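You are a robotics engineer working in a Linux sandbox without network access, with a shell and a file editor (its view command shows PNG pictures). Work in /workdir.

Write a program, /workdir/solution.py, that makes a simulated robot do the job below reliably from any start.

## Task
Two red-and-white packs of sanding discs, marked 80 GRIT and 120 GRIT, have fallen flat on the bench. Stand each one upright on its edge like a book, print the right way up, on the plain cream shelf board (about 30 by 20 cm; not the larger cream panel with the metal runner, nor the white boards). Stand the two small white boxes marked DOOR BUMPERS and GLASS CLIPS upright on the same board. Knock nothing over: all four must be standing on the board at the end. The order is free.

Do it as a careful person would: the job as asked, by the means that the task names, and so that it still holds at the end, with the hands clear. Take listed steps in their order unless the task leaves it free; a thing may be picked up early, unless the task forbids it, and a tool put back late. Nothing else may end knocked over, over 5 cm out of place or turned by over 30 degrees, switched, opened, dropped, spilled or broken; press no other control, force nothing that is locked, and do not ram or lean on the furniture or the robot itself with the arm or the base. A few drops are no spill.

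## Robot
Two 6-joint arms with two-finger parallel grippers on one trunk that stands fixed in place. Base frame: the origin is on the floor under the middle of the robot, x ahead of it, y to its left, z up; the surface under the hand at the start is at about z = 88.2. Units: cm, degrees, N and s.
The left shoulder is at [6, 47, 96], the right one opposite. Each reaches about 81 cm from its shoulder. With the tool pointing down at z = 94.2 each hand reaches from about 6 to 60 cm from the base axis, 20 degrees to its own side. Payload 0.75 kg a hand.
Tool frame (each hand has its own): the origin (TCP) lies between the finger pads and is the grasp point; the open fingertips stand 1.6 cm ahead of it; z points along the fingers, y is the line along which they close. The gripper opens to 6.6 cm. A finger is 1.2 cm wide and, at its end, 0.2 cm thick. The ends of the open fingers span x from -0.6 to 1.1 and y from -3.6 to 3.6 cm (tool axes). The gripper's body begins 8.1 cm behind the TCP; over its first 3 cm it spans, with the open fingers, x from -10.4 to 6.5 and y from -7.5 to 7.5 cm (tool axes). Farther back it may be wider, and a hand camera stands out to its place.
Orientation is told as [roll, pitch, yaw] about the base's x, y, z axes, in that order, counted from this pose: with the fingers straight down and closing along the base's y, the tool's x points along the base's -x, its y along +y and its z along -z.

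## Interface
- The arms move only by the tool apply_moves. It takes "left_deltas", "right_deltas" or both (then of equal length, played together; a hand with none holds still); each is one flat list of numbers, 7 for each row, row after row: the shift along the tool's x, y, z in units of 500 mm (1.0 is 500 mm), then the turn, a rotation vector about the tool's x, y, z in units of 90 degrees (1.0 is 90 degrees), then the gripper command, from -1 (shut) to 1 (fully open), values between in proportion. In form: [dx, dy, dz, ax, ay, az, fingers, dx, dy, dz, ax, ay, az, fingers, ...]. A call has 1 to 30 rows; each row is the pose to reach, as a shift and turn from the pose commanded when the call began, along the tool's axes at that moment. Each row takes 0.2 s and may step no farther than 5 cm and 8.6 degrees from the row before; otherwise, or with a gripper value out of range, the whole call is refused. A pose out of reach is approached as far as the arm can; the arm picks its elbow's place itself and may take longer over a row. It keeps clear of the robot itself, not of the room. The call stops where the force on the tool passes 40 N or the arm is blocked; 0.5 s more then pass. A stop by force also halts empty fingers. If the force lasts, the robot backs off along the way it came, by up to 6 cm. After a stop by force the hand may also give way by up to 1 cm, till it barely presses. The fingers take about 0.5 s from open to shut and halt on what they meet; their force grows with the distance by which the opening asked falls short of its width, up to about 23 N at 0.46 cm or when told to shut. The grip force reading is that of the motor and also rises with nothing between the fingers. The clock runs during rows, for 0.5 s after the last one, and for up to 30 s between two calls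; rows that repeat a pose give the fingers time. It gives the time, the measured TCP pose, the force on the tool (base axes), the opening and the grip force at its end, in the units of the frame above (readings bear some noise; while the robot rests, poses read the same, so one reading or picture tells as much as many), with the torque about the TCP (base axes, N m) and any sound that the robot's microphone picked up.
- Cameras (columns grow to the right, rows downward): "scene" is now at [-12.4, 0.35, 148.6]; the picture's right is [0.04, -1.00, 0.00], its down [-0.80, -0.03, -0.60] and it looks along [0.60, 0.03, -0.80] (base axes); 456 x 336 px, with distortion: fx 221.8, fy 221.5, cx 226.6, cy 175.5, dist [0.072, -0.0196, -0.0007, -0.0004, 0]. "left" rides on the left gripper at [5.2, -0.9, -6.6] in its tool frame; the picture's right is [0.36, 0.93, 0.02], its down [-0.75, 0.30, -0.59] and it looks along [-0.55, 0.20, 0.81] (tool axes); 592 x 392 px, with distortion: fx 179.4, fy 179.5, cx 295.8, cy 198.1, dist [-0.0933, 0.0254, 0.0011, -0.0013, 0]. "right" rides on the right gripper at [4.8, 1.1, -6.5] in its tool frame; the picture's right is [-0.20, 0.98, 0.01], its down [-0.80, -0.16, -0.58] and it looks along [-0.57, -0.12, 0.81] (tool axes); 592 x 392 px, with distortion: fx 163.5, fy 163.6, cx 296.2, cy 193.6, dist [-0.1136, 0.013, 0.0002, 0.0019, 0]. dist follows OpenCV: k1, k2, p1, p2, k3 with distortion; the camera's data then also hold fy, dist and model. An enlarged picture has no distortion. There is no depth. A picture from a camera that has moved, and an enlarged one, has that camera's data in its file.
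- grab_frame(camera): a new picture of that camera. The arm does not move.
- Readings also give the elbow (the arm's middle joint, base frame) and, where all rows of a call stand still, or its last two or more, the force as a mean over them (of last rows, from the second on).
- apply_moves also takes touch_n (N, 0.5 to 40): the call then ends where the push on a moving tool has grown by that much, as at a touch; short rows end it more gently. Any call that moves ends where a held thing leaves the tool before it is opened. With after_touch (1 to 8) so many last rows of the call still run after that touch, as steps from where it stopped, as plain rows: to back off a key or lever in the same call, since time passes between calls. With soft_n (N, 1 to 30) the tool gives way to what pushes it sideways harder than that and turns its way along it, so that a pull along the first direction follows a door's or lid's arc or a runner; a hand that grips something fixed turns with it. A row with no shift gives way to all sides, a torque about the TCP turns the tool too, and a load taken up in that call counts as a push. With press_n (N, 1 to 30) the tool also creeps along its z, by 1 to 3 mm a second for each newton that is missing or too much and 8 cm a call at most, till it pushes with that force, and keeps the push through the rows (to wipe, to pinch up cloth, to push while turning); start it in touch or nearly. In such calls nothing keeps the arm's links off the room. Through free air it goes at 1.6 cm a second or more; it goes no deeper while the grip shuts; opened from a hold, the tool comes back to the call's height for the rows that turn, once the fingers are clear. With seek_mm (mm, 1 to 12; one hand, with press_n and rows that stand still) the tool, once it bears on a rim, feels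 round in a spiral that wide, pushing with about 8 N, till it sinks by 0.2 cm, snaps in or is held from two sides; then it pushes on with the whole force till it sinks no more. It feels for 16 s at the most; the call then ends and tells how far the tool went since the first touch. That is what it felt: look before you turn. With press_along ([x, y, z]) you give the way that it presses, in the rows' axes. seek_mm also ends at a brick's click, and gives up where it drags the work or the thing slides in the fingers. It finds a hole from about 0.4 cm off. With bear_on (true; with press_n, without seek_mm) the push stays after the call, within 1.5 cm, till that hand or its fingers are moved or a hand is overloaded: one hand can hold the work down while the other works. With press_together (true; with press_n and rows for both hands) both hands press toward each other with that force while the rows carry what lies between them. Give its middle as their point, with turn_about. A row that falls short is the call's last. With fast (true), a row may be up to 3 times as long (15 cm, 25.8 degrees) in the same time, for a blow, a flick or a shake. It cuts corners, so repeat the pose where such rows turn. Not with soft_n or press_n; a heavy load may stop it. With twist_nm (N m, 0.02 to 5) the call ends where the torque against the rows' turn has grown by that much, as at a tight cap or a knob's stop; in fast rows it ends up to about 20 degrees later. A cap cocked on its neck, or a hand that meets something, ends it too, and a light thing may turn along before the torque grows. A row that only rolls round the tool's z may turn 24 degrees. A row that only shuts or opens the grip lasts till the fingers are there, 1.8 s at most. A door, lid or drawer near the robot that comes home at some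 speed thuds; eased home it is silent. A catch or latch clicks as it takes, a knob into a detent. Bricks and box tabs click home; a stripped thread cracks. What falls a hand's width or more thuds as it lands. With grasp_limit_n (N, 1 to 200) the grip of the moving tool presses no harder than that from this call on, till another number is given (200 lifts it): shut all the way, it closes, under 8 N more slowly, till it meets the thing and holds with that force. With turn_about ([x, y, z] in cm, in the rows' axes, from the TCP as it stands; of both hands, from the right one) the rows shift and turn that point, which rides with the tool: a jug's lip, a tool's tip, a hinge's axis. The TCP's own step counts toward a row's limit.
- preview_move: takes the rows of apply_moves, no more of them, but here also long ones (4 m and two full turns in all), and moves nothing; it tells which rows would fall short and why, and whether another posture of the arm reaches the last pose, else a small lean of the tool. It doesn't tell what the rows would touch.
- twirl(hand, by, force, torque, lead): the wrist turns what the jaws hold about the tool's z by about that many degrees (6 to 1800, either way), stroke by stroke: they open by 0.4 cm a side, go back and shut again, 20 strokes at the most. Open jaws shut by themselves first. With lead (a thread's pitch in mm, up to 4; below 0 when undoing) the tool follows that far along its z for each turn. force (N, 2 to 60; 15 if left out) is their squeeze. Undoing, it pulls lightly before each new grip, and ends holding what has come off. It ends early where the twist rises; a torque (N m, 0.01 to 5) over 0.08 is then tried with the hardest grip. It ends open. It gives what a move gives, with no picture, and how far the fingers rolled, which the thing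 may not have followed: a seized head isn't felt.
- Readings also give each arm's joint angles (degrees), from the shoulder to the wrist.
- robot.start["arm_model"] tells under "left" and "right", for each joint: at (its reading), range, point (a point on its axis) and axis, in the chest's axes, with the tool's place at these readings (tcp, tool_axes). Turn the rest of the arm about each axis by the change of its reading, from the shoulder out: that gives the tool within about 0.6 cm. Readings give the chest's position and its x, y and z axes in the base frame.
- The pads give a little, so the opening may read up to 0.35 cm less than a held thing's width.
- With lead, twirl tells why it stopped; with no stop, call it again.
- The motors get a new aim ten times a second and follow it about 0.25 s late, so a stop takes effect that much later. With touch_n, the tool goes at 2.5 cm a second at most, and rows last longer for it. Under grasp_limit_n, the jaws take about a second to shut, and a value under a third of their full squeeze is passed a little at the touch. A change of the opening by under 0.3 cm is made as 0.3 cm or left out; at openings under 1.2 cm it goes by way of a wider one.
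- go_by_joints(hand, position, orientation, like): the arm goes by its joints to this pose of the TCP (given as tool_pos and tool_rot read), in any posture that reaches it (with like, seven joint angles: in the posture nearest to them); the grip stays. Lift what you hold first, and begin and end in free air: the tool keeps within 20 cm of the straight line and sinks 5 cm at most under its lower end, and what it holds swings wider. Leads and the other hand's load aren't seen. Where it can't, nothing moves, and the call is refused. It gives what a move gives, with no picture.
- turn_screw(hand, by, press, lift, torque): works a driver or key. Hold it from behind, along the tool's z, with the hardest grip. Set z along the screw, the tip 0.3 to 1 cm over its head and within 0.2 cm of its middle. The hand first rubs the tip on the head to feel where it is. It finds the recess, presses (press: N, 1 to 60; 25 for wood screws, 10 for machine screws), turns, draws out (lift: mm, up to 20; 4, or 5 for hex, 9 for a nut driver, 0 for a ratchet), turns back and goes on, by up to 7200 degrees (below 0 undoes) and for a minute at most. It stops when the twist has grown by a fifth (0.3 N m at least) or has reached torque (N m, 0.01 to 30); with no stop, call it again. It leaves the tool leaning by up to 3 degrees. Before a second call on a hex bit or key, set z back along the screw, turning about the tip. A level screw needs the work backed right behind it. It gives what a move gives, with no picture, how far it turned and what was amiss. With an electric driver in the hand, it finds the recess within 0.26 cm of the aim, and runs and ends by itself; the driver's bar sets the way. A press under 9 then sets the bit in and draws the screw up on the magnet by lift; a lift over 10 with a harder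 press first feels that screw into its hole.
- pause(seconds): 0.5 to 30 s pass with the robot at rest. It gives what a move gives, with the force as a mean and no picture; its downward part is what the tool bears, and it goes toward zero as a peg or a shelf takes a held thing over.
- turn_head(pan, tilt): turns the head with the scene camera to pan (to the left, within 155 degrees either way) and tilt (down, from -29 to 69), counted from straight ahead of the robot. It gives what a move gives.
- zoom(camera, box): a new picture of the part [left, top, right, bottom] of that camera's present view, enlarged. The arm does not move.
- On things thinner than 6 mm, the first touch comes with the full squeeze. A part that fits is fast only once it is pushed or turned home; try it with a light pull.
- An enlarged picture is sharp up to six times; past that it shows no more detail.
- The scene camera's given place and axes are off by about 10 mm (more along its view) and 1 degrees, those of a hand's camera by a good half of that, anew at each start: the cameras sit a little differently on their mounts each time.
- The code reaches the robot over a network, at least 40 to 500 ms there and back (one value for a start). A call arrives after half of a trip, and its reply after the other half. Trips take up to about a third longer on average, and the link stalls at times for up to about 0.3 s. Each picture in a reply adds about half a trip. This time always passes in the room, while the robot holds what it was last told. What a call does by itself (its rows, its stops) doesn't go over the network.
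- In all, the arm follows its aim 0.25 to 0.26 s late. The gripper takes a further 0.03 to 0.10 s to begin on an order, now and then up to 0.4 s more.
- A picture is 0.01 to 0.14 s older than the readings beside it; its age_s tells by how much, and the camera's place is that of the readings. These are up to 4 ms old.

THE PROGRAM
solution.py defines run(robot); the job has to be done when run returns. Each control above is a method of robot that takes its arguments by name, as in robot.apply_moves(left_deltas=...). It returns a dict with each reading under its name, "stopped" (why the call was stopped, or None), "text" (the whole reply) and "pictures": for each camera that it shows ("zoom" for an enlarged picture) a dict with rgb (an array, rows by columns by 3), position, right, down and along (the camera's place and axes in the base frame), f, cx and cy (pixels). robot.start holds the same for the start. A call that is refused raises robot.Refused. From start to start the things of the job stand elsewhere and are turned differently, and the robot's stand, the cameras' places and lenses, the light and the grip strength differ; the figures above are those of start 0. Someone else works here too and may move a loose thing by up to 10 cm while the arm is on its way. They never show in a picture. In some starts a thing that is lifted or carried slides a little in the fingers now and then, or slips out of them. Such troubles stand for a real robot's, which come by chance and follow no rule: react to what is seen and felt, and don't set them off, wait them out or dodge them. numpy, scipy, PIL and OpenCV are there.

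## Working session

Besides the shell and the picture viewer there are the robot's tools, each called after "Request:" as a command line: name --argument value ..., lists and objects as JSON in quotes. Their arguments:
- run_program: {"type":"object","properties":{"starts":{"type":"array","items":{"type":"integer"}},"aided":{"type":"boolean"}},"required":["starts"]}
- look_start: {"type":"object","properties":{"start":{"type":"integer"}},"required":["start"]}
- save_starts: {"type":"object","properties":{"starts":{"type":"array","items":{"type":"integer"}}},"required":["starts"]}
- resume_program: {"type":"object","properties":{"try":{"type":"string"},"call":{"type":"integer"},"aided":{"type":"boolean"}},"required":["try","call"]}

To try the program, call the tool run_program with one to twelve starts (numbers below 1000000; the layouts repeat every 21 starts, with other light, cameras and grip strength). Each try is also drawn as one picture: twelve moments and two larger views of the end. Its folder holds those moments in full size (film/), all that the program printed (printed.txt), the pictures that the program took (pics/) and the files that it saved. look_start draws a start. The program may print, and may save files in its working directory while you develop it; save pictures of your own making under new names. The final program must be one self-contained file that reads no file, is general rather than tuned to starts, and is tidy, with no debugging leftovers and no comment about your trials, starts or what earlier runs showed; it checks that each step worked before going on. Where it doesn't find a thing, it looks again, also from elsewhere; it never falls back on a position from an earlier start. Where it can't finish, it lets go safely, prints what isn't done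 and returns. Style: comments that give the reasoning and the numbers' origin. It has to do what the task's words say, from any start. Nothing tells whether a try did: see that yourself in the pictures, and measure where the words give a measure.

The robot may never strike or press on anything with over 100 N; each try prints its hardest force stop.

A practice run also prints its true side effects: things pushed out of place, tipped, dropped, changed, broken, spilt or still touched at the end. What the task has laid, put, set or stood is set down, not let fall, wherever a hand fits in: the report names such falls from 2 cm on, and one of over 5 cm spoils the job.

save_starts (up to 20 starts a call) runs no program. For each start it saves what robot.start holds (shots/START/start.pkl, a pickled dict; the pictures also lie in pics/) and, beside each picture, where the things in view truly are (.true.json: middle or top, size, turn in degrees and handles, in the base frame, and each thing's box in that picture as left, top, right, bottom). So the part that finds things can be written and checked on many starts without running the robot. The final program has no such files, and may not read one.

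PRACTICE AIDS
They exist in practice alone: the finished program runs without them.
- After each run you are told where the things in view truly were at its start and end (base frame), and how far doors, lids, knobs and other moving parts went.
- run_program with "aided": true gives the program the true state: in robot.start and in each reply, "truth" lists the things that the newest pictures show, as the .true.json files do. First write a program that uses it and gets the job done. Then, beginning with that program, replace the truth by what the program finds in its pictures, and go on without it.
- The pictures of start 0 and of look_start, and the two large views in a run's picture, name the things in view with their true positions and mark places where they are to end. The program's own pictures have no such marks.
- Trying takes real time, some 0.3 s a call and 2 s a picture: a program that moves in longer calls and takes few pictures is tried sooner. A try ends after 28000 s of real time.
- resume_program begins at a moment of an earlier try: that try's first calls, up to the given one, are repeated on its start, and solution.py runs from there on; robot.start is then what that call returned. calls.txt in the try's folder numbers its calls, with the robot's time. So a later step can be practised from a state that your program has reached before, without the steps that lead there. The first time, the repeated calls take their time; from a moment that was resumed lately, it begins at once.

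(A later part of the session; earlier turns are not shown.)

```bash
cd /workdir && cat src/a_geometry.py src/c_arm.py
```

```text
"""Stands two packs of sanding discs and two small boxes upright on the shelf board.

The scene camera finds the board, the bench's front edge and the four cartons. The boxes stand
already, and are carried over. A pack lies flat and is too wide for the gripper, so it is first
drawn part way over the bench's edge, taken by its front and back, and swung upright on the way.
The hand's camera guides each grasp, both cameras watch what is held, and each carton is lowered
till the board bears it. The job is done when the scene camera shows all four upright on the board.
"""

from collections import Counter
from contextlib import suppress
from copy import copy
from functools import lru_cache
from itertools import product

import cv2
import numpy as np
from scipy.optimize import least_squares
from scipy.spatial import cKDTree
from scipy.spatial.transform import Rotation

# ----------------------------------------------------------------------------------------------
# Geometry. Poses are 4 x 4 matrices; lengths are in cm and angles in degrees throughout.
# ----------------------------------------------------------------------------------------------

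X, Y, UP = np.eye(3)


def unit(v):
    return v / np.maximum(np.linalg.norm(v, axis=-1, keepdims=True), 1e-9)


def ramp(value, zero, one):
    """0 at `zero`, 1 at `one`, linear between: a soft threshold."""
    return np.clip((value - zero) / (one - zero), 0, 1)


def turn(vector):
    """Rotation matrix (or matrices) of a rotation vector."""
    return Rotation.from_rotvec(np.array(vector, float), degrees=True).as_matrix()


def turn_vector(matrix):
    return Rotation.from_matrix(matrix).as_rotvec(degrees=True)


def about(axis, angle):
    """Rotation matrices about one axis, for an angle or an array of them."""
    cross, angle = np.cross(np.eye(3), axis), np.radians(angle)[..., None, None]
    return np.eye(3) + np.sin(angle) * cross + (1 - np.cos(angle)) * (cross @ cross)


def heading(v):
    return np.degrees(np.arctan2(v[1], v[0]))


def frame(rotation, position):
    pose = np.zeros(np.broadcast_shapes(np.shape(rotation)[:-2], np.shape(position)[:-1]) + (4, 4))
    pose[..., :3, :3], pose[..., :3, 3], pose[..., 3, 3] = rotation, position, 1
    return pose


def inverse(pose):
    back = np.swapaxes(pose[..., :3, :3], -1, -2)
    return frame(back, -(back @ pose[..., :3, 3:])[..., 0])


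def shifted(pose, by):
    return frame(pose[..., :3, :3], pose[..., :3, 3] + by)


def turned(pose, vector, pivot):
    """The pose turned by a rotation vector about a point."""
    rotation = turn(vector)
    return frame(rotation, pivot - rotation @ pivot) @ pose


def varied(pose, x, axes):
    """The pose shifted by x[:3] along the axes of another pose, and turned by x[3:6] about them."""
    return axes @ frame(turn(x[..., 3:6]), x[..., :3]) @ inverse(axes) @ pose


def placed(pose, points):
    """Points given in the pose's own frame (of one pose or of many), in the outer frame."""
    return points @ np.swapaxes(pose[..., :3, :3], -1, -2) + pose[..., None, :3, 3]


def gap(a, b):
    """Distance and angle between two poses."""
    step = inverse(a) @ b
    return np.linalg.norm(step[..., :3, 3], axis=-1), np.linalg.norm(turn_vector(step[..., :3, :3]), axis=-1)


def blend(a, b, share):
    """The pose that share of the way from a to b."""
    step = inverse(a) @ b
    return a @ frame(turn(share * turn_vector(step[..., :3, :3])), share * step[..., :3, 3])


def sweep(*poses):
    """Poses along straight lines through these, at most 1.5 cm and 5 degrees apart."""
    steps = [poses[0][None]]
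    for a, b in zip(poses, poses[1:]):
        cm, degrees = gap(a, b)
        steps.append(blend(a, b, np.linspace(0, 1, int(max(cm / 1.5, degrees / 5)) + 2)[1:, None]))
    return np.concatenate(steps)


def grid(*axes):
    return np.stack(np.meshgrid(*axes, indexing='ij'), -1).reshape(-1, len(axes)).astype(float)


CORNERS = grid((-1, 1), (-1, 1), (-1, 1))


class Thing:
    """A block. Its own x, y and z lie along its width, its thickness and its print's way up."""

    def __init__(self, kind, size, pose):
        self.kind, self.size, self.pose = kind, np.array(size, float), pose

    def at(self, pose):
        return Thing(self.kind, self.size, pose)

    @property
    def middle(self):
        return self.pose[..., :3, 3]

    @property
    def corners(self):
        return placed(self.pose, CORNERS * self.size / 2)

    @property
    def bottom(self):
        return self.corners[..., 2].min(-1)

    @property
    def is_upright(self):
        return self.pose[2, 2] > 0.99

    @property
    def lies_flat(self):
        return abs(self.pose[2, 1]) > 0.7

    def distance(self, points):
        """Of the points from its surface; below 0 inside."""
        beyond = abs(placed(inverse(self.pose), points)) - self.size / 2
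        return np.linalg.norm(np.maximum(beyond, 0), axis=-1) + np.minimum(beyond.max(-1), 0)

    def separation(self, other):
        """The widest gap between it and another block, along the faces' normals."""
        def beyond_faces(a, b):
            pose = inverse(a.pose) @ b.pose
            return (abs(pose[..., :3, 3]) - abs(pose[..., :3, :3]) @ b.size / 2 - a.size / 2).max(-1)

        return np.maximum(beyond_faces(self, other), beyond_faces(other, self))


# ----------------------------------------------------------------------------------------------
# The arms. Ways are worked out in joint angles, so that every row is known to be within reach.
# Joints here are waist, shoulder, elbow, forearm roll, wrist pitch and wrist roll, all counted
# in the right arm's sense.
# ----------------------------------------------------------------------------------------------

# From robot.start["arm_model"]: the distances between the joints, and the upper arm's crank.
UPPER_ARM, FOREARM, HAND, CRANK = 30.59, 30.0, 19.97, 11.25
# The joints' ranges, cut short of the straight wrist, where a small step of the tool needs a large
# one of the joints, and of the stretched elbow, where friction alone reads as 40 N and stops a move.
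LOWEST = np.array([-174, -103, 42, -174, 5, -174])
HIGHEST = np.array([174, 69, 168, 174, 125, 174])
# From readings set against commands: each joint sags by so much, and friction makes it trail by
# so much. The shoulder's figures are those at 50 cm of reach, and grow in proportion to it.
SAG, STICTION = np.array([0, 1.3, 0.45, 0.1, -0.1, 0]), np.array([0.2, 0.95, 0.5, 0.25, 0.3, 0.2])
FINGERS_DOWN = np.diag([-1.0, 1.0, -1.0])
FULL_OPENING = 6.6
SQUEEZE = 15        # N; ten times a carton's weight, and two thirds of the full grip
TIP = np.array([0.35, 0, 1.6])      # midway between the fingertips, from FINGER_OUTLINE


class Trouble(Exception):
    """A step didn't work out; the bench has to be looked at afresh."""


def forward(joints):
    """The tool's pose, counted from the shoulder, for one set of joint angles or many."""
    waist, shoulder, elbow, roll, pitch, twist = np.moveaxis(joints, -1, 0)
    upper, fore = (about(UP, waist) @ about(Y, shoulder + bend) for bend in (CRANK, elbow))
    tool = fore @ about(UP, roll) @ about(Y, pitch) @ about(UP, twist)
    return frame(tool, (UPPER_ARM * upper + FOREARM * fore + HAND * tool)[..., 2])


def backward(pose):
    """Joint angles for one pose or many, counted from the shoulder; stretched if out of reach."""
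    def acos(value):
        return np.degrees(np.arccos(np.clip(value, -1, 1)))

    def atan(y, x):
        return np.degrees(np.arctan2(y, x))

    wrist = pose[..., :3, 3] - HAND * pose[..., :3, 2]
    span = np.linalg.norm(wrist, axis=-1)
    waist = atan(wrist[..., 1], wrist[..., 0])
    shoulder = (acos(wrist[..., 2] / span) - CRANK
                - acos((UPPER_ARM ** 2 + span ** 2 - FOREARM ** 2) / (2 * UPPER_ARM * span)))
    elbow = acos((span ** 2 - UPPER_ARM ** 2 - FOREARM ** 2) / (2 * UPPER_ARM * FOREARM)) + CRANK
    rest = about(Y, -shoulder - elbow) @ about(UP, -waist) @ pose[..., :3, :3]
    return np.stack([waist, shoulder, elbow, atan(rest[..., 1, 2], rest[..., 0, 2]),
                     acos(rest[..., 2, 2]), atan(rest[..., 2, 1], -rest[..., 2, 0])], -1)


def leeway(joints):
    """Degrees to the nearest joint limit; below 0 if out of reach.

    The last degrees of a stretching elbow add little reach, so they count for less.
    """
    return np.minimum((joints - LOWEST) * (1, 1, 0.6, 1, 1, 1), HIGHEST - joints).min(-1)


def aim_for(joints, sense):
    """What to command for the joints to end at these angles, each turning in that sense (-1 to 1)."""
    reach = np.linalg.norm(forward(joints)[..., :2, 3], axis=-1, keepdims=True)
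    return joints + np.where(np.arange(6) == 1, reach / 50, 1) * (STICTION * sense - SAG)


def block_points(low, high, step=2.5):
    return grid(*[np.linspace(a, b, int(np.ceil((b - a) / step)) + 1) for a, b in zip(low, high)])


# The hand's bulk in tool axes, from the robot's description and from pictures of it: the rail
# that carries the fingers, the bracket on its back and the wrist.
HAND_PARTS = [block_points((-3.2, -7.5, -12), (3.2, 7.5, -8.1)),
              block_points((-10.4, -2.6, -14), (-3.2, 2.6, -8.1)),
              block_points((-3.3, -3.3, -23), (3.3, 3.3, -12), 4)]
# A finger is a wedge: (z, half its width, inner face, outer face), y counted from the pad.
FINGER = np.array([(TIP[0] + side * half, y, z) for side in (-1, 0, 1) for z, half, *faces in
                   ((1.6, 0.5, 0, 0.3), (0, 0.95, 0.15, 0.75), (-2, 1.55, 0.35, 1.4),
                    (-4.5, 2.4, 0.6, 2.4), (-8, 2.4, 0.6, 2.4)) for y in faces])
# For quick estimates: the open fingers' ends, their roots and the rail as three blocks.
HAND_BLOCKS = [Thing(None, size, frame(np.eye(3), z * UP))
               for size, z in (((3, 9.2, 3.6), -0.2), ((4.8, 11.4, 4), -6), ((6.4, 15, 4), -10))]


class Arm:
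    """One arm. Poses given to it are true ones, in the frame of the scene camera's survey.

    The readings are off by a fixed angle in each joint, and the survey by a shift. Both are
    learned from what the hand's camera sees.
    """

    def __init__(self, robot, side):
        self.robot, self.side = robot, side
        start = robot.start
        self.shoulder = np.add(start['chest position'], start['arm_model'][side]['point'][1])
        # Parked, the hand hangs 28 cm over the bench, out of the scene camera's way.
        self.parked = np.array([15.0 if side == 'left' else -15.0, -15, 85, 0, 110, 0])
        self.bias, self.offset, self.sightings = np.zeros(6), np.zeros(3), []
        self.read(start)
        self.aim, self.asked = self.joints, FULL_OPENING
        view = View(start['pictures'][side], camera_pose(start['pictures'][side]))
        self.white = view.white
        self.mount, _ = fit_mount(view, inverse(self.pose) @ view.pose, self.opening)
        self.hand = np.vstack(self.hand_parts(FULL_OPENING))

    def read(self, reply):
        rotation = Rotation.from_euler('xyz', reply[self.side + '_tool_rot'], degrees=True).as_matrix()
        self.joints = backward(frame(rotation @ FINGERS_DOWN, reply[self.side + '_tool_pos'] - self.shoulder))
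        self.opening = reply[self.side + '_gripper_width']

    def pose_at(self, joints):
        return shifted(forward(joints + self.bias), self.shoulder + self.offset)

    def joints_for(self, pose):
        return backward(shifted(pose, -self.shoulder - self.offset)) - self.bias

    @property
    def pose(self):
        return self.pose_at(self.joints)

    def learn(self, true_pose):
        """Takes in that the tool is truly at this pose now."""
        self.sightings.append((self.joints, true_pose))
        sigma = np.array([1.2, 0.7, 0.7, 3, 2.5, 4, 1.5, 1.5, 1.5])     # biases, then the shift

        def misfit(x):
            self.bias, self.offset = np.split(x * sigma, [6])
            errors = [x]
            for reading, seen in self.sightings:
                pose = self.pose_at(reading)
                trust = 2 if seen is true_pose else 1
                errors += [trust * (pose - seen)[:3, 3] / 0.4,
                           trust * turn_vector(pose[:3, :3] @ seen[:3, :3].T) / 1.4]
            return np.concatenate(errors)

        misfit(least_squares(misfit, np.r_[self.bias, self.offset] / sigma, ftol=1e-3).x)
        self.offset += (true_pose - self.pose)[:3, 3]       # exact where it is needed next

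    def hand_parts(self, opening):
        finger = FINGER + opening / 2 * Y
        camera = placed(self.mount, CORNERS * 1.0 - 0.8 * UP)     # a small cube behind its lens
        return [finger, finger * MIRROR, camera] + HAND_PARTS

    def parts(self):
        """Points of the hand's and the arm's parts as they are now, each part roughly convex."""
        tool, shoulder = self.pose, self.shoulder + self.offset
        wrist = tool[:3, 3] - HAND * tool[:3, 2]
        elbow = shoulder + UPPER_ARM * (about(UP, self.joints[0]) @ about(Y, self.joints[1] + CRANK))[:, 2]
        links = [(np.linspace(a, b, 7)[:, None] + 2.6 * CORNERS).reshape(-1, 3)
                 for a, b in ((wrist, elbow), (elbow, shoulder))]
        return [placed(tool, part) for part in self.hand_parts(self.opening)] + links

    def room_to_body(self, joints):
        """How far the hand is from where the robot would halt it, for its deck or the arm's base.

        As preview_move tells, the deck begins 11.8 cm under the shoulder and ends 12.5 cm ahead
        of it, and the base takes up 10 cm round it.
        """
        x, y, z = np.moveaxis(placed(forward(joints), self.hand), -1, 0)
        return np.minimum(np.maximum(z + 11.8, x - 12.5), np.hypot(x, y) - 10).min(-1)

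    def can_follow(self, poses, spare=0):
        """Whether the tool can go through these poses with so many degrees, and as many mm, to spare.

        An arm that has less to spare as it stands needs no more than that, so it can always get away.
        """
        joints = np.vstack([self.joints, self.joints_for(poses)])
        now, *ahead = np.minimum(leeway(joints), 10 * self.room_to_body(joints))
        return min(ahead) > min(spare, now - 1) and abs(np.diff(joints[1:], axis=0)).max() < 30

    def view_of(self, picture):
        view = View(picture, self.pose @ self.mount, self.white)
        hide_fingers(view, self.mount, self.opening)
        return view

    def look(self):
        return self.view_of(self.robot.grab_frame(camera=self.side)['pictures'][self.side])

    def play(self, rows, **options):
        """One call of apply_moves through these joint angles."""
        steps = inverse(forward(self.aim)) @ forward(rows)
        numbers = np.c_[steps[:, :3, 3] / 50, turn_vector(steps[:, :3, :3]) / 90,
                        np.full(len(rows), 2 * self.asked / FULL_OPENING - 1)]
        if 'press_n' in options:
            options['press_along'] = (-self.pose[2, :3]).tolist()       # straight down
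        try:
            reply = self.robot.apply_moves(**{self.side + '_deltas': numbers.ravel().tolist()}, **options)
        except self.robot.Refused as refusal:
            raise Trouble(f'a move was refused ({refusal})') from refusal
        self.read(reply)
        self.aim = rows[-1]
        if reply['stopped'] or 'out of reach' in reply['text']:
            self.aim = self.joints      # the robot then counts the next rows from where it has got to
            raise Trouble('the arm was stopped' if reply['stopped'] else 'the arm fell short')

    def follow(self, way, pace, **options):
        """Moves through a list of joint angles, at `pace` cm a row or less."""
        way = np.vstack([self.aim, np.clip(way, LOWEST, HIGHEST)])
        fine = np.vstack([np.linspace(a, b, int(abs(b - a).max() / 2) + 2) for a, b in zip(way, way[1:])])
        cm, degrees = gap(forward(fine[:-1]), forward(fine[1:]))
        swing = min(7.8, 2.6 * pace)        # a row may turn the tool by 8.6 degrees at most
        # A large joint that swings fast reads as a force on the tool, and would stop the call.
        joint = (abs(np.diff(fine, axis=0)) / (0.7, 0.7, 0.7, 1.2, 1.2, 1.2)).max(1)
        done = np.r_[0, np.cumsum(np.max([cm / pace, degrees / swing, joint / swing], axis=0))]
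        steps = np.r_[0.5, np.ones(max(0, int(np.ceil(done[-1] - 1)))), 0.5]     # ease in and out
        marks = np.cumsum(steps) / steps.sum() * done[-1]
        rows = np.column_stack([np.interp(marks, done, column) for column in fine.T])
        for first in range(0, len(rows), 30):
            self.play(rows[first:first + 30], **options)

    def move(self, poses, pace, **options):
        """Moves the tool through poses that lie close together."""
        if not self.can_follow(poses, -1):
            raise Trouble('the way is out of reach')
        joints = self.joints_for(poses)
        sense = np.clip(20 * unit(np.diff(joints, axis=0)), -1, 1)
        self.follow(aim_for(joints, np.vstack([sense[0], sense])), pace, **options)

    def move_to(self, pose, pace):
        self.move(sweep(self.pose, pose), pace)

    def step_to(self, pose):
        """A short step from where the tool is read to be. Joints that turn back first take up their slack."""
        step = self.joints_for(pose) - self.joints
        sense = np.sign(step) * (abs(step) > 0.08)
        taut = aim_for(self.joints, 0.85 * sense)
        taut = np.where(sense * (taut - self.aim) > 0, taut, self.aim)
        self.follow([taut, taut + step], 0.7)

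    def settle(self, pose):
        for _ in range(3):
            cm, degrees = gap(self.pose, pose)
            if cm < 0.22 and degrees < 1:
                return
            self.step_to(pose)
        if gap(self.pose, pose)[0] > 1:
            raise Trouble('the hand is held back')

    def grip(self, opening):
        self.asked = opening
        self.play(np.array([self.aim] * 3), grasp_limit_n=SQUEEZE)

    @property
    def is_holding(self):
        return self.asked == 0 and self.opening > 2       # the thinnest carton is 3 cm

    def raised(self, joints):
        """The same posture with the forearm as high as when parked."""
        return np.r_[joints[0], self.parked[1:3], joints[3:]]

    def way_up(self, pose):
        """From a pose to 12 cm over it, or as high as the arm reaches."""
        ways = (sweep(pose, shifted(pose, cm * UP)) for cm in (12, 8, 4))
        return next((way for way in ways if self.can_follow(way, 2)), sweep(pose, pose))

    def swing_to(self, pose):
        """From the parked place: round at that height, then down."""
        joints = self.joints_for(self.way_up(pose)[::-1])
        self.follow([self.raised(joints[0]), *joints], 4.0)

    @property
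    def is_parked(self):
        return np.allclose(self.aim, self.parked)

    def park(self):
        joints = self.joints_for(self.way_up(self.pose_at(self.aim)))
        self.follow([*joints, self.raised(joints[-1]), self.parked], 4.5)
        # Rows count from the pose last commanded, which can't be read. This call sets it outright.
        pose = shifted(forward(self.parked), self.shoulder)
        angles = Rotation.from_matrix(pose[:3, :3] @ FINGERS_DOWN).as_euler('xyz', degrees=True)
        with suppress(self.robot.Refused):
            self.read(self.robot.go_by_joints(hand=self.side, position=pose[:3, 3].tolist(),
                                              orientation=angles.tolist()))
```

```bash
cd /workdir && cat src/d_bench.py
```

```text
# ----------------------------------------------------------------------------------------------
# The bench, as the scene camera sees it.
# ----------------------------------------------------------------------------------------------

# The ways in which a carton can rest.
RESTS = UPRIGHT, FLAT, ON_SIDE, ON_HEAD = np.eye(3), turn(90 * X), turn(90 * Y), turn(180 * X)


def resting(spots, rest, size, level):
    """The pose of a block that rests on a level at (x, y, yaw); of one such spot or of many."""
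    height = level + abs(rest[2]) @ np.transpose(size) / 2
    return frame(about(UP, spots[..., 2]) @ rest, spots[..., :3] * (1, 1, 0) + np.multiply.outer(height, UP))


class Bench:
    """The board, the bench's height and front edge, the tools that stand on it, and the cartons."""

    def __init__(self, robot, arms):
        self.robot, self.arms = robot, arms
        self.correction, self.white, self.whole = np.eye(4), None, None
        self.board = self.level = self.shelf = self.edge = self.outward = self.top = self.tools = None
        self.things = []        # the cartons whose places are known
        self.missing = [Thing(kind, kind.size, None) for kind in (PACK, PACK, BOX, BOX)]

    def survey(self):
        """Looks at the board and each carton, and searches for whatever isn't where it was.

        Tells whether the board and the bench's edge are known.
        """
        board_seen = self.board is not None and self.follow(self.board)
        self.missing += [thing for thing in self.things if not self.follow(thing)]
        self.things = [thing for thing in self.things if thing not in self.missing]
        for pan, tilt in ((0, 48), (18, 48), (-18, 48), (0, 38), (0, 56)):
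            if board_seen and self.top and not self.missing:
                break
            self.face(pan, tilt)
            overview = self.overview()
            board_seen = board_seen or self.find_board(overview)
            if board_seen and (self.top or self.find_edge(overview)):
                for thing in list(self.missing):
                    if self.find(thing, overview):
                        self.missing.remove(thing)
                        self.things.append(thing)
                self.find_tools()
        return board_seen and self.top is not None

    def face(self, pan, tilt):
        self.robot.turn_head(pan=pan, tilt=tilt)
        self.whole = self.view_of(self.robot.grab_frame(camera='scene')['pictures']['scene'])

    def view_of(self, picture):
        view = View(picture, camera_pose(picture) @ self.correction, self.white)
        self.white = view.white
        for arm in self.arms:
            for part in arm.parts():
                view.hide(part)
        return view

    def close_up(self, point, radius):
        """An enlarged picture that shows so many cm round a point."""
        rows, columns = self.whole.clear.shape
        depth = placed(inverse(self.whole.pose), point[None])[0, 2]
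        half = min(self.whole.focal[1] * radius / depth, rows / 2 - 1) * np.array([columns / rows, 1])
        centre = np.clip(self.whole.pixels(point[None])[0], half, (columns, rows) - half - 1)
        box = [int(n) for n in (*centre - half, *centre + half)]
        return self.view_of(self.robot.zoom(camera='scene', box=box)['pictures']['zoom'])

    def overview(self):
        """All of the bench that the arms reach."""
        return self.close_up(self.whole.on_level([self.whole.centre], 88)[0], 45)

    def find_board(self, overview):
        """Finds the board. The first time, its known size gives the camera's tilt and the bench's height."""
        level = self.level or 88
        sigma = (5, 5, 10, 0.01, 0.01, 0.01) if self.level else (5, 5, 10, 1.5, 1, 1)

        def rough_score(spots):
            poses = inverse(overview.pose) @ resting(spots, UPRIGHT, BOARD.size, level)
            return colour_score(overview, BOARD, BOARD.size, poses)

        def camera(x):
            return turned(view.pose, (x[4], x[5], 0), view.pose[:3, 3])

        def model(x):
            return inverse(camera(x)) @ resting(x, UPRIGHT, BOARD.size, x[3]), BOARD.size

        spots = grid(np.arange(25, 70, 2.5), np.arange(-35, 36, 2.5), np.arange(0, 180, 15))
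        for _ in range(3):
            spot, _ = search(rough_score, spots, (1.5, 1.5, 8))
            view = self.close_up(np.r_[spot[:2], level], 19)
            for thing in self.things:
                view.hide(thing.corners)
            guess = np.r_[spot, level, 0, 0]
            x, support = best_of(fit_block(view, BOARD, model, guess, guess, sigma) for _ in range(4))
            # The larger panel fits only as a board that is much nearer than the bench can be.
            if support > 0.75 and abs(x[3] - level) < 6 and abs(x[4:]).max() < 3.5:
                self.correction = self.correction @ inverse(view.pose) @ camera(x)
                self.whole.pose = overview.pose = camera(x)
                self.level, self.shelf = x[3], x[3] + BOARD.size[2]
                self.board = Thing(BOARD, BOARD.size, resting(x, UPRIGHT, BOARD.size, x[3]))
                return True
            spots = spots[np.linalg.norm(spots[:, :2] - spot[:2], axis=1) > 12]
        return False

    def find_edge(self, overview):
        """The front edge is the line where the lit top gives way to the shaded front."""
        along = np.arange(-50, 50, 1.0)
        lit = ramp(overview.light, -0.95, -0.35)        # the front's light is -0.9, the top's -0.4

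        def step(lines):
            points = np.stack(np.broadcast_arrays(lines[:, :1] + lines[:, 1:] * along, along, self.level), -1)

            def at(image, cm):
                return sample(image, overview.pixels(points + cm * X))

            bare = at(overview.clear, -1) * (1 - at(overview.bright, 1))     # not a carton's or the board's edge
            return (bare * (at(lit, 0.35) - at(lit, -0.35) + at(lit, 1.5) - at(lit, -1.5)) / 2).mean(1)

        lines = grid(np.arange(10, self.board.corners[:, 0].min() + 4, 0.5), np.arange(-0.25, 0.25, 0.0125))
        (x, slope), contrast = search(step, lines, (0.3, 0.007))
        if contrast > 0.15:
            self.edge, self.outward = np.array([x, 0, self.level]), unit(np.array([-1, slope, 0]))
            self.top = Thing(None, (100, 300, 20), frame(about(UP, heading(self.outward)),
                                                         self.edge - 50 * self.outward - 10 * UP))
        return self.top is not None

    def overhang(self, points):
        return (points - self.edge) @ self.outward

    def find_tools(self):
        """The spots of the bench that show dark, as the power tools' feet do. Shadows are lighter."""
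        view = self.whole.without(thing.corners for thing in self.things)
        dark = (cv2.medianBlur(view.light, 5) < -1.15) * view.clear
        spots = grid(np.arange(20, 95), np.arange(-80, 81), (self.level,))
        self.tools = cKDTree(spots[(sample(dark, view.pixels(spots)) > 0.5) & (self.overhang(spots) < -8), :2])

    def at_rest(self, spots, rest, sizes):
        """Poses of a carton at these spots: on the bench, on the board, or aslant on the board's rim."""
        poses, axes = resting(spots, rest, sizes, self.level), self.board.pose[:3, :2]
        aside = (poses[:, :3, 3] - self.board.middle) @ axes
        extent = (abs(axes.T @ poses[:, :3, :3]) * np.reshape(sizes, (-1, 1, 3))).sum(-1) / 2
        beyond = (abs(aside) - BOARD.size[:2] / 2) / extent     # 0: its middle on the rim; 1: clear of it
        rim = np.eye(2)[beyond.argmax(1)]
        beyond, extent = beyond.max(1), (extent * rim).sum(1)
        overlaps = self.board.separation(Thing(None, np.reshape(sizes, (-1, 3)).mean(0), poses)) < -0.2
        rise = BOARD.size[2] * overlaps / (1 + np.maximum(beyond, 0))
        slope = np.degrees(np.minimum(rise / extent, 0.35)) * (beyond > 0)
        tilt = turn(slope[:, None] * np.cross(UP, np.sign(aside) * rim @ axes.T))
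        return frame(tilt @ poses[:, :3, :3], poses[:, :3, 3] + rise[:, None] * UP)

    def expect_at_rest(self, thing):
        """Takes a carton that has left the fingers to rest where it was, on the face that was lowest."""
        rest = max((rest @ about(UP, angle) for rest in RESTS for angle in (0, 180)),
                   key=lambda rest: rest[2] @ thing.pose[2, :3])
        spot = np.r_[thing.middle[:2], heading(thing.pose[:3, :3] @ rest[0])]
        thing.pose = self.at_rest(spot[None], rest, thing.size)[0]

    def rough_place(self, view, thing, rest):
        """The pose of a carton that best suits the ink in view, and its score."""
        kind, size = thing.kind, thing.size
        faintest = 0.2 if kind is PACK and rest is FLAT else 0.5        # glare leaves little of the ink
        ink = np.argwhere(cv2.blur(view.ink[kind.ink] * view.clear, (2, 2)) > faintest)[:, ::-1]
        ground = view.on_level(ink, self.level + size[2] / 2) if len(ink) else np.zeros((0, 3))
        ink = ink[(ground[:, 0] < 92) & (abs(ground[:, 1]) < 65) & (self.overhang(ground) < 16)]
        if len(ink) < 5:
            return None, -1.0

        # Each guess (x, y, yaw, scale) lays some inked spot of the carton on some inked pixel.
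        # Pixels in a large patch are drawn less often, so that a small patch gets its turn too.
        cells = ink // 16 @ (1, 1000)
        _, cell, count = np.unique(cells, return_inverse=True, return_counts=True)
        pixels = RANDOM.choice(ink, 3000, p=count[cell] ** -0.5 / (count[cell] ** -0.5).sum())
        spots = np.c_[np.zeros((3000, 2)), RANDOM.uniform(0, 360, 3000), np.ones(3000)]
        inked = RANDOM.choice(kind.spot[kind.spot_ink], 3000) * size / 2
        inked = placed(resting(spots, rest, size, self.level + 0.9), inked[:, None])[:, 0]
        spots[:, :2] = (view.on_level(pixels, inked[:, 2]) - inked)[:, :2]

        def score(spots):
            sizes = spots[:, 3:] * size
            poses = self.at_rest(spots, rest, sizes)
            overlap = sum(ramp(other.separation(thing.at(poses)), -0.5, -2.5) for other in self.things)
            return (colour_score(view, kind, sizes, inverse(view.pose) @ poses)
                    - 10 * (spots[:, 3] - 1) ** 2 - overlap)

        spot, best = search(score, spots, (1, 1, 8, 0.02 if thing.pose is None else 0))
        return self.at_rest(spot[None], rest, size)[0], best

    def exact_place(self, view, thing, rest):
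        """The carton as it rests so in this view, and the fit's support. A new one is also measured."""
        def model(x):
            size = thing.size * (1 + x[6] + x[7:])
            pose = shifted(varied(rough, x, axes), abs(rest[2]) @ (size - thing.size) / 2 * UP)
            return inverse(view.pose) @ pose, size

        rough, score = self.rough_place(view.without_ink_of(self.things), thing, rest)
        if score < 0.6:
            return None, 0.0
        view, axes = view.looking_past(self.things, thing.at(rough)), frame(UPRIGHT, rough[:3, 3])
        # Sizes vary by some percent, mostly all together; a pack's thickness varies by itself.
        loose = np.array([0.06, 0.01, 0.05 if thing.kind is PACK else 0.01, 0.01])
        loose *= 1 if thing.pose is None else 0.01
        sigma = np.r_[self.freedom(thing.at(rough)) * (3, 3, 1, 1, 1, 2.5), loose]
        x, support = fit_block(view, thing.kind, model, np.zeros(10), np.zeros(10), sigma)
        pose, size = model(x)
        looks_right = colour_score(view, thing.kind, size, pose[None])[0] > 1.05
        return Thing(thing.kind, size, view.pose @ pose), support * looks_right

    def find(self, thing, overview):
        """Searches the whole bench for a carton; tells whether it was found."""
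        overview = overview.without_ink_of(self.things)
        for _ in range(6):      # tools of the same colour may look likelier from afar
            rough, score = best_of((self.rough_place(overview, thing, rest) for rest in RESTS), 2)
            if score < 0.6:
                break
            view = self.close_up(rough[:3, 3], 14)
            found, support = best_of((self.exact_place(view, thing, rest) for rest in RESTS), 1)
            if support > 0.72:
                thing.pose, thing.size = found.pose, found.size
                return True
            overview.hide(thing.at(rough).corners)
        return False

    def freedom(self, thing):
        """How far a thing at rest may be from where it is believed to be; more if it is on the board's rim."""
        inside = (BOARD.size / 2 - abs(placed(inverse(self.board.pose), thing.middle[None])))[0, :2].min()
        aslant = inside < 1 and self.board.separation(thing) < 0.3
        return np.array([1, 1, 0.4, 4, 4, 4] if aslant else [1, 1, 0.02, 0.1, 0.1, 4])

    def look_at(self, thing, sigma=None, axes=None):
        """The pose of a thing that is near where it is believed to be; None if it isn't seen there."""
        if sigma is None:
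            sigma, axes = self.freedom(thing), frame(UPRIGHT, thing.middle)
        view = self.close_up(thing.middle, 19 if thing is self.board else 13)
        pose, support = fit_near(view.looking_past(self.things, thing), thing, sigma, axes)
        return pose if support > 0.65 else None

    def follow(self, thing):
        """Brings a thing's pose up to date; tells whether it is still about there."""
        pose = self.look_at(thing)
        if pose is not None:
            thing.pose = pose
        return pose is not None

    def board_has_moved(self):
        before = self.board.corners
        if not self.follow(self.board):
            self.find_board(self.overview())
        return self.board.distance(before).max() > 0.8

    def margin(self, thing):
        """How far inside the board's rim a thing is."""
        corners = placed(inverse(self.board.pose), thing.corners)
        return (self.board.size / 2 - abs(corners))[..., :2].min((-1, -2))

    def stands_on_board(self, thing):
        return thing.is_upright and abs(thing.bottom - self.shelf) < 0.9 and self.margin(thing) > 0

    def others(self, *things):
        """The other cartons. One that has gone missing from the board may only be hidden there, so it counts."""
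        hidden = [other for other in self.missing if other.pose is not None and self.stands_on_board(other)]
        return [other for other in self.things + hidden if other not in things]

    def obstacles(self, thing):
        return [self.top, self.board] + self.others(thing)
```

```bash
cd /workdir && cat src/e_plan.py
```

```text
# ----------------------------------------------------------------------------------------------
# Planning. Only a carton's thickness fits between the fingers, so it is always held by its front
# and back. One that lies flat has to stick out over the bench's edge for that. Grasps, places
# and ways are chosen by costs, where 1 is a slight drawback and 10 a real risk.
# ----------------------------------------------------------------------------------------------

CARRY = 2.8                         # over the board; under 5 cm over the bench, should the thing slip out
OVER_FLAT, OVER_ALL = 4.0, 18.0     # over a lying pack and over a standing one, if there is no way round


def room(points, obstacles):
    """The least distance of each set of points from the obstacles."""
    return np.min([obstacle.distance(points).min(-1) for obstacle in obstacles], axis=0)


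def strain(arm, *poses):
    """The cost of working near the end of the arm's reach."""
    spare = np.min([leeway(arm.joints_for(pose)) for pose in poses], axis=0)
    return np.where(spare > 2, 6 * ramp(spare, 16, 2) ** 2, np.inf)


def near_tools(bench, points):
    """The cost of bringing each set of points near a power tool, whose body juts 4.5 cm beyond its foot."""
    return 12 * ramp(bench.tools.query(points[..., :2], distance_upper_bound=10)[0].min(-1), 10, 4) ** 2


def tool_at(rotation, tip):
    return frame(rotation, tip - rotation @ TIP)


def backed(pose, cm):
    """The tool drawn back along its fingers."""
    return shifted(pose, -np.asarray(cm)[..., None] * pose[..., :3, 2])


def hover(pose):
    """From just before a thing to where the hand's camera sees its inked top.

    The camera sits on the tool's x side and looks across the fingers. From underneath it would see
    little but the room, so a hand that slants by more than 45 degrees that way is tipped down.
    """
    excess = np.maximum(np.degrees(np.arcsin(-0.999 * pose[..., 2, 0])) - 45, 0)
    return shifted(backed(pose, excess / 6) @ frame(about(Y, excess), np.zeros(3)), (-2, 0, 4.5))


def way_out(hold, size):
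    """How far the tool has to draw back from a hold to have its fingertips 1 cm off the carton."""
    tip, way = placed(hold, TIP[None])[..., 0, :], hold[..., :3, 2]
    return ((size / 2 + 1 + tip * np.sign(way)) / np.maximum(abs(way), 1e-6))[..., ::2].min(-1)


@lru_cache(None)
def holds_of(arm, size):
    """Poses of the tool on a carton, in the carton's frame; their costs, and their directions."""
    depths = size[2] / 2 - np.array([1.6, 2.4, 3.2, 4, 5])
    x, z, slant, roll = grid(np.linspace(-1, 1, 9) * (size[0] / 2 - 1.6), np.r_[depths, -depths],
                             np.arange(-175, 176, 7), (0, 180)).T
    holds = tool_at(about(Y, 180 - slant) @ about(UP, roll), np.c_[x, 0 * x, z])
    clear = room(placed(holds, np.vstack(arm.hand_parts(0)[2:])), [Thing(None, size, np.eye(4))]) > 1
    # A deep hold has some length to spare if the carton slides; one over its middle doesn't twist.
    depth = np.minimum(size[0] / 2 - abs(x) + 0.8, size[2] / 2 - abs(z))
    costs = (5 - depth) ** 2 / 4 + (x / 2.5) ** 2 + (slant / 45) ** 2 + 3 * (z < 0)
    return holds[clear], costs[clear], (slant + 2 * roll)[clear]


class Grasp:
    """The open fingers go round a thing at `entry`. Once held, it is at `start`, the tool at start @ hold.

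    A `second` grasp is one that can be had only after the thing has been stood up.
    """

    def __init__(self, arm, hold, entry, start, cost, second=False):
        self.arm, self.hold, self.entry, self.start, self.cost, self.second = arm, hold, entry, start, cost, second


def tipped(bench, thing, angle):
    """A flat carton's pose with its free end raised, and the tool's shift from there to the entry.

    The hand is too thick to come level over the robot's deck. So it comes in at this angle, and
    its lower finger raises the carton to the same angle before the fingers shut.
    """
    ends = np.vstack([side * (thing.pose[:3, :3] * thing.size / 2).T[::2] for side in (1, -1)])
    end = ends[(unit(ends) @ bench.outward).argmax()]
    under = thing.middle - thing.size[1] / 2 * UP
    tip = turned(np.eye(4), angle * unit(np.cross(end, UP)), under - end)
    slack = (FULL_OPENING - thing.size[1]) / 2      # two thirds of the lower finger's go to the upper
    return tip @ thing.pose, under + end - placed(tip, (under + end)[None])[0] + 0.67 * slack * tip[:3, 2]


def grasps_of(bench, thing, obstacles):
    """The best grasp from each direction in which an arm can take the thing, best first."""
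    best = {}
    for arm, angle in product(bench.arms, (4, 12, 19, 26) if thing.lies_flat else (0,)):
        holds, costs, directions = holds_of(arm, tuple(thing.size))
        start, sink = tipped(bench, thing, angle) if angle else (thing.pose, np.zeros(3))
        entry = shifted(start @ holds, sink)
        before = backed(entry, way_out(holds, thing.size))
        lifted = shifted(start @ holds, (bench.shelf + CARRY - thing.bottom) * UP)
        costs = costs + (angle / 22) ** 2 + strain(arm, entry, before, hover(before), lifted)
        left = np.flatnonzero(np.isfinite(costs))
        fingers = placed(entry[left], arm.hand[:2 * len(FINGER)])
        left = left[(room(fingers, [bench.top]) > 0.6) & (room(fingers, [thing]) > 0.3)]
        poses = np.array([entry[left], before[left]])
        body = arm.room_to_body(arm.joints_for(poses)).min(0)
        hand = room(placed(poses, arm.hand), obstacles[1:]).min(0)
        under = room(placed(poses[0], arm.hand[2 * len(FINGER):]), [bench.top])
        costs[left] += (5 * ramp(np.minimum(hand, under), 3, 0.7) ** 2 + 3 * ramp(body, 1.3, 0.3) ** 2
                        + near_tools(bench, placed(poses, arm.hand[::3])).max(0))
        for i in left[(np.minimum(hand, under) > 0.7) & (body > 0.3)]:
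            key = arm.side, directions[i]
            if key not in best or costs[i] < best[key].cost:
                best[key] = Grasp(arm, holds[i], entry[i], start, costs[i])
    return sorted(best.values(), key=lambda grasp: grasp.cost)[:60]


def with_second_grasps(bench, thing, grasps):
    """A thing's grasps, and those that it would offer once stood up where it is, edge-on to the nearer arm."""
    if thing.is_upright or not grasps:
        return grasps
    middle = thing.middle - max(bench.overhang(thing.middle) + 8, 0) * bench.outward
    way = min((middle - arm.shoulder for arm in bench.arms), key=np.linalg.norm)
    there = thing.at(bench.at_rest(np.array([[*middle[:2], heading(way)]]), UPRIGHT, thing.size)[0])
    return grasps + [Grasp(grasp.arm, grasp.hold, grasp.entry, grasp.start, grasps[0].cost + 5 + grasp.cost, True)
                     for grasp in grasps_of(bench, there, bench.obstacles(thing))]


def carrying_costs(thing, grasps, places, others):
    """The cost of bringing a thing by each of these grasps to each of these places, among other cartons."""
    free = np.min([other.separation(thing.at(places)) for other in others], axis=0, initial=9) > 1
    costs = np.full((len(grasps), len(places)), np.inf)
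    for grasp, row in zip(grasps, costs):
        arm, hold = grasp.arm, grasp.hold
        left = free & (leeway(arm.joints_for(places @ hold)) > 2)
        if not left.any():
            continue
        tool = places[left] @ hold
        # Where the straight way takes a joint past its stop, there is a long way round at best.
        midway = arm.joints_for(shifted(blend(grasp.start, places[left], 0.5), CARRY * UP) @ hold)
        swing = (abs(midway - arm.joints_for(grasp.entry)) + abs(arm.joints_for(tool) - midway)).max(1)
        row[left] = (grasp.cost + swing / 150 + 3 * ramp(swing, 180, 300) + 3 * (leeway(midway) < 2)
                     + strain(arm, tool, shifted(tool, CARRY * UP), backed(tool, way_out(hold, thing.size))))
        for other in others:
            hand = room(placed(tool, arm.hand[::3]), [other])
            row[left] += np.where(hand > 1.2, 3 * ramp(hand, 3, 1.2) ** 2, np.inf)
    return costs


class Choices:
    """The places on the board where a thing could stand, with the cost of each by each grasp."""

    def __init__(self, bench, thing, grasps, staying):
        spots = grid(np.arange(-12, 12.1, 1.2), np.arange(-7.2, 7.3, 1.2), np.arange(0, 360, 15))
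        places = bench.board.pose @ resting(spots, UPRIGHT, thing.size, BOARD.size[2] / 2)
        margin = bench.margin(thing.at(places))
        places, spots, margin = places[margin > 1.2], spots[margin > 1.2], margin[margin > 1.2]
        carrying = carrying_costs(thing, grasps, places, staying)
        # A place that no grasp reaches may yet be reached from elsewhere, so it is dear but not barred.
        every = np.vstack([carrying, np.full(len(places), 30)])
        holds = np.array([grasp.hold for grasp in grasps] + [tool_at(FINGERS_DOWN, 2 * UP)])
        self.thing, self.places, self.tools = thing, places, places @ holds[every.argmin(0)]
        # Well inside the rim, square to it, on the side from which the thing comes, and clear of what stays.
        own = (4 * ramp(margin, 3.2, 1) ** 2 + 0.4 * (spots[:, 2] % 90 > 0)
               + 0.06 * np.linalg.norm(places[:, :3, 3] - thing.middle, axis=1)
               + sum(self.crowding(other) for other in staying))
        self.costs, self.least = own + carrying, own + every.min(0)

    def crowding(self, other, place=slice(None)):
        """The cost of each place, or of one, for another thing's being near it, the way there or the hand."""
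        there = self.thing.at(self.places[place])
        way, aside = (there.middle - self.thing.middle)[..., :2], (other.middle - self.thing.middle)[..., :2]
        share = np.clip((way * aside).sum(-1) / ((way * way).sum(-1) + 1e-6), 0, 1)
        barred = ramp(np.linalg.norm(aside - share[..., None] * way, axis=-1), 8, 3)
        space = other.separation(there)
        hand = np.min([other.separation(block.at(self.tools[place] @ block.pose)) for block in HAND_BLOCKS], axis=0)
        return (12 * ramp(space, 5, 0) ** 2 + 100 * ramp(space, 1.3, -5) + 3 * barred
                + 12 * ramp(hand, 2.6, 0.2) ** 2)


def arrange(choices):
    """What each place for the first thing costs the things that follow it.

    From many beginnings, each thing in turn takes the place that is best for it.
    """
    own = [choice.least for choice in choices]

    @lru_cache(None)
    def crowding(i, j, place):
        """The cost of each place of thing i, with thing j at that place. The later of the two is hindered."""
        if j < i:
            return choices[i].crowding(choices[j].thing.at(choices[j].places[place]))
        return choices[j].crowding(choices[i].thing.at(choices[i].places), place)

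    def attempt():
        picks = [RANDOM.choice(np.flatnonzero(costs < costs.min() + 5)) for costs in own]
        for _ in range(3):
            total = 0
            for i in RANDOM.permutation(len(picks)):
                shared = sum((crowding(i, j, pick) for j, pick in enumerate(picks) if j != i), 0 * own[i])
                picks[i] = (own[i] + shared).argmin()
                total += own[i][picks[i]] + shared[picks[i]] / 2
        return total, picks

    _, picks = min(attempt() for _ in range(40))
    return sum(crowding(0, j, pick) for j, pick in enumerate(picks) if j)


def find_way(bench, arm, thing, hold, goal, obstacles):
    """Poses of a thing from where it is to the goal, all as low as the goal; None if there are none.

    The way is straight, or leads by one or two stops at which the thing is as level as at the goal.
    What is carried from the bench's edge may first go inward, just as it is.
    """
    floor = thing.at(goal).bottom
    start = shifted(thing.pose, (floor - thing.bottom) * UP)
    way_there, slid = (goal - start)[:3, 3], thing.at(goal).lies_flat
    # Stops lie well over the bench, and short of the tools and fittings at its back.
    nearest, furthest = max(-7, bench.overhang(goal[:3, 3])), max(start[0, 3], goal[0, 3]) + 3
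    # What is nearer than 2 cm at either end may stay that near.
    needs = [min(2.0, other.separation(thing.at(np.array([start, goal]))).min() - 0.3) for other in obstacles]

    def stop(share):
        point = start[:3, 3] + share * way_there + RANDOM.normal(size=3) * RANDOM.uniform(2, 10)
        point -= max(bench.overhang(point) - nearest, 0) * bench.outward
        yaw = RANDOM.normal() * RANDOM.choice((0, 30, 120)) * (not slid)    # what is slid can't be turned
        return frame(about(UP, yaw) @ goal[:3, :3], (min(point[0], furthest), point[1], goal[2, 3]))

    def length(stops):
        # A stretch counts more while the thing isn't yet upright, and where a slip would take it off the bench.
        poses = np.array([start, *stops, goal])
        cm, degrees = gap(poses[:-1], poses[1:])
        tilted = poses[:-1, 2, :3] @ goal[2, :3] < 0.9
        risk = 1.5 * ramp(bench.overhang(poses[:, :3, 3]), -8, -2) * (not slid)
        return (cm + degrees / 8) @ (1 + risk[:-1] + risk[1:]) + cm @ tilted

    routes = [[]] + [[stop(share) for share in np.sort(RANDOM.random(1 + k % 2))] for k in range(400)]
    inward = bench.overhang(thing.middle) + 7
    if inward > 1 and not slid:
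        routes += [[shifted(start, -inward * bench.outward), *stops] for stops in routes[:200]]
    for stops in sorted(routes, key=length)[:2 * len(routes) // 3]:
        poses = sweep(start, *stops, goal)
        poses = shifted(poses, np.outer(floor - thing.at(poses).bottom, UP))
        if (all(other.separation(thing.at(poses)).min() > need for other, need in zip(obstacles, needs))
                and arm.can_follow(poses @ hold, 2)
                and room(placed(poses @ hold, arm.hand), obstacles).min() > 0.7):
            return poses
    return None


def cheapest_way(bench, thing, grasps, places, costs):
    """The cheapest of these grasps and places between which there is a way; None if there is none.

    Gives the grasp, and the thing's poses from there to just over the place.
    """
    obstacles = bench.obstacles(thing)
    for height in CARRY, OVER_FLAT, OVER_ALL:
        left = costs.copy()
        for _ in range(min(40, np.isfinite(left).sum())):
            g, p = np.unravel_index(left.argmin(), left.shape)
            grasp, place = grasps[g], places[p]
            leaving = backed(place @ grasp.hold, np.linspace(0, way_out(grasp.hold, thing.size), 4))
            if room(placed(leaving, grasp.arm.hand), obstacles).min() > 1.2:
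                way = find_way(bench, grasp.arm, thing.at(grasp.start), grasp.hold,
                               shifted(place, height * UP), obstacles)
                if way is not None:
                    return grasp, np.concatenate([way, sweep(way[-1], shifted(place, CARRY * UP))[2:]])
            # What is much like this choice would likely fail in the same way.
            alike = gap(place, places)[0] < 3
            left += 0.7 * alike
            left[g] += 0.3 + 2 * alike
            left[g, p] = np.inf
    return None


def plan_standing_nearby(bench, thing, grasps):
    """A grasp and a way that stand a thing about where it is, ready for a new hold; None if there are none.

    It is stood upright, or else on its side if it can be turned upright from there.
    """
    obstacles, grasps = bench.obstacles(thing), [grasp for grasp in grasps if not grasp.second]
    spots = grid(np.arange(-9, 10, 3), np.arange(-9, 10, 3), np.arange(0, 360, 15)) + thing.middle * (1, 1, 0)
    rests = [UPRIGHT] if thing.is_upright else [UPRIGHT, ON_SIDE, ON_SIDE.T]
    there = thing.at(np.vstack([bench.at_rest(spots, rest, thing.size) for rest in rests]))
    level = (bench.board.separation(there) > 1.5) | (bench.margin(there) > 1.2)
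    places = there.pose[level & (bench.overhang(there.corners).max(1) < -3) & (bench.overhang(there.middle) < -6)]
    # Only the spot that it covers is known to be bare, so the nearer the better. Unturned, it gains nothing.
    cm, degrees = gap(thing.pose, places)
    costs = carrying_costs(thing, grasps, places, obstacles[2:]) + np.where(degrees > 25, 0.4 * cm, np.inf)
    least, onward = costs.min(0, initial=np.inf), np.full(len(places), np.inf)
    while np.isfinite(least).any() and np.isfinite(onward).sum() < 8:
        p = least.argmin()
        there = thing.at(places[p])
        cost = Choices(bench, there, grasps_of(bench, there, obstacles), obstacles[2:]).costs.min(initial=30)
        if there.is_upright or cost < 16:
            onward[p] = cost
        least[gap(there.pose, places)[1] < 25] = np.inf      # the next to be weighed is turned otherwise
    return cheapest_way(bench, thing, grasps, places, costs + onward)


def plan_placing(bench, queue):
    """The cheapest grasp of a thing, and its way to just over a place on the board; None if there are none.

    `queue` maps that thing, and then those that follow it, to their grasps. A thing that is hard
    to bring to the board upright in one go is stood nearby, to be taken again.
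    """
    (thing, grasps), *later = queue.items()
    choices = [Choices(bench, *entry, bench.others(*queue)) for entry in queue.items()]
    places, costs = choices[0].places, choices[0].costs + arrange(choices)
    for other, _ in later:
        costs[:, other.separation(thing.at(places)) < 1] = np.inf
    direct, indirect = np.split(costs, [sum(not grasp.second for grasp in grasps)])
    easy = np.where(direct < indirect.min(initial=np.inf), direct, np.inf)
    plan = cheapest_way(bench, thing, grasps, places, easy)
    if plan is None and len(indirect):
        plan = plan_standing_nearby(bench, thing, grasps) or cheapest_way(bench, thing, grasps, places, direct)
    return plan


def plan_move(bench, queue):
    """The queue, headed by the carton to be moved next; that carton's grasp and its way.

    If the first in the queue finds no place, one that stands on the board already makes room for it.
    """
    (thing, grasps), *_ = queue.items()
    plan = plan_placing(bench, queue)
    if plan:
        return queue, *plan
    standing = [other for other in bench.things if bench.stands_on_board(other)]

    @lru_cache(None)
    def cost_without(gone):
        staying = [other for other in standing if other is not gone]
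        return Choices(bench, thing, grasps, staying).costs.min(initial=np.inf)

    for other in sorted((other for other in standing if cost_without(other) < np.inf), key=cost_without):
        longer = {other: grasps_of(bench, other, bench.obstacles(other)), **queue}
        plan = plan_placing(bench, longer)
        if plan and abs(other.at(plan[1][-1]).corners - other.corners)[:, :2].max() > 1.5:
            return longer, *plan
    plan = plan_standing_nearby(bench, thing, grasps)
    if plan is None:
        raise Trouble('there is no way to bring it onto the board')
    return queue, *plan


class Shove:
    """A way for an arm's fingertips that moves a thing to where it is easier to take, by these grasps."""

    def __init__(self, arm, way, grasps, cost):
        self.arm, self.way, self.grasps, self.cost = arm, way, grasps, cost


def sliding_way(bench, thing, goal):
    """An arm, and the way of its open fingertips as they bear on a flat carton and draw it to the goal."""
    # They bear behind its middle, so that it can't see-saw over the bench's edge.
    spot = thing.middle + thing.size[1] / 2 * UP - 0.13 * thing.size[0] * bench.outward
    yaw, slant = grid(np.arange(0, 360, 15), np.arange(-45, 46, 15)).T
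    tools = tool_at(about(UP, heading(bench.outward) + yaw) @ about(Y, 180 - slant), spot)
    holds = inverse(thing.pose) @ tools
    costs = np.array([strain(arm, tools, hover(shifted(tools, UP)), goal @ holds) + (slant / 20) ** 2
                      + abs(np.sin(np.radians(yaw))) + abs(arm.joints_for(tools)[:, 5]) / 200
                      + 20 * ramp(room(placed(tools, arm.hand), bench.obstacles(thing)), 2, 0.7)
                      for arm in bench.arms])
    for k in np.argsort(costs, axis=None)[:min(6, np.isfinite(costs).sum())]:
        arm, i = bench.arms[k // len(holds)], k % len(holds)
        way = find_way(bench, arm, thing, holds[i], goal, bench.obstacles(thing))
        if way is not None:
            return arm, shifted(tools[i], (way[:, :3, 3] - thing.middle) * (1, 1, 0))
    return None


def plan_sliding(bench, thing):
    """The best shove that draws a flat carton part way over the bench's edge; None if there is none."""
    obstacles, along = bench.obstacles(thing), np.cross(UP, bench.outward)
    face, top = np.sign(thing.pose[2, 1]) * UP, unit(thing.pose[:3, 2] * (1, 1, 0))
    foothold = 0.2 * thing.size[0]      # how far its middle stays inside the edge
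    nearest = thing.middle - (bench.overhang(thing.middle) + foothold) * bench.outward
    nearest = frame(np.column_stack([np.cross(face, top), face, top]),
                    np.r_[nearest[:2], bench.level + thing.size[1] / 2])
    best = None
    for shift in sorted(np.arange(-45, 46, 3), key=abs):
        there, effort = thing.at(shifted(nearest, shift * along)), 0.8 + 0.12 * abs(shift)
        if best and best.cost < effort + 1.2:
            break
        if abs(there.middle[1]) < 45 and min(other.separation(there) for other in obstacles[1:]) > 1:
            grasps = grasps_of(bench, there, obstacles)
            if grasps and (best is None or effort + grasps[0].cost < best.cost):
                sliding = sliding_way(bench, thing, there.pose)
                if sliding:
                    best = Shove(*sliding, grasps, effort + grasps[0].cost)
    return best


def plan_turning(bench, thing):
    """The best shove that turns a standing carton; None if there is none.

    Far out, the hand has to slant along the arm, and so can't take a carton that faces it squarely.
    Pushed low down near one end, the carton turns about its other end and doesn't tip.
    """
    obstacles, shoves = bench.obstacles(thing), []
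    for away, end, angle in product((thing.pose[:3, 1], -thing.pose[:3, 1]), (-1, 1), (20, 35)):
        aside = end * np.cross(away, UP)
        half = abs(aside @ thing.pose[:3, :3]) @ thing.size / 2
        spot = thing.middle + (half - 1.3) * aside - thing.size[1] / 2 * away
        spot[2] = thing.bottom + 0.9 * thing.size[1]
        swing = turned(np.eye(4), end * angle * UP, thing.middle - 0.8 * half * aside)
        there, push = thing.at(swing @ thing.pose), placed(swing, spot[None])[0] - spot
        if any(other.separation(there) < min(1.5, other.separation(thing) - 0.1) for other in obstacles[1:]):
            continue
        grasps = grasps_of(bench, there, obstacles)
        for arm, yaw, slant in product(bench.arms, range(-45, 46, 15), (30, 45, 56, 66)):
            tool = tool_at(about(UP, heading(push) + yaw) @ about(Y, 180 - slant), spot)
            ends = shifted(tool, np.array([-1.8 * unit(push), push]))
            hand = placed(ends, np.vstack(arm.hand_parts(0)))
            cost = (2 + angle / 35 + (grasps[0].cost if grasps else 15) + (yaw / 45) ** 2
                    + strain(arm, *ends, hover(ends[0])) + near_tools(bench, hand).max())
            if (np.isfinite(cost) and room(hand, obstacles).min() > 1
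                    and room(hand[0], [thing]) > 0.8 and room(hand[1], [there]) > -0.6):
                shoves.append(Shove(arm, sweep(*ends), grasps, cost))
    return min(shoves, key=lambda shove: shove.cost, default=None)
```

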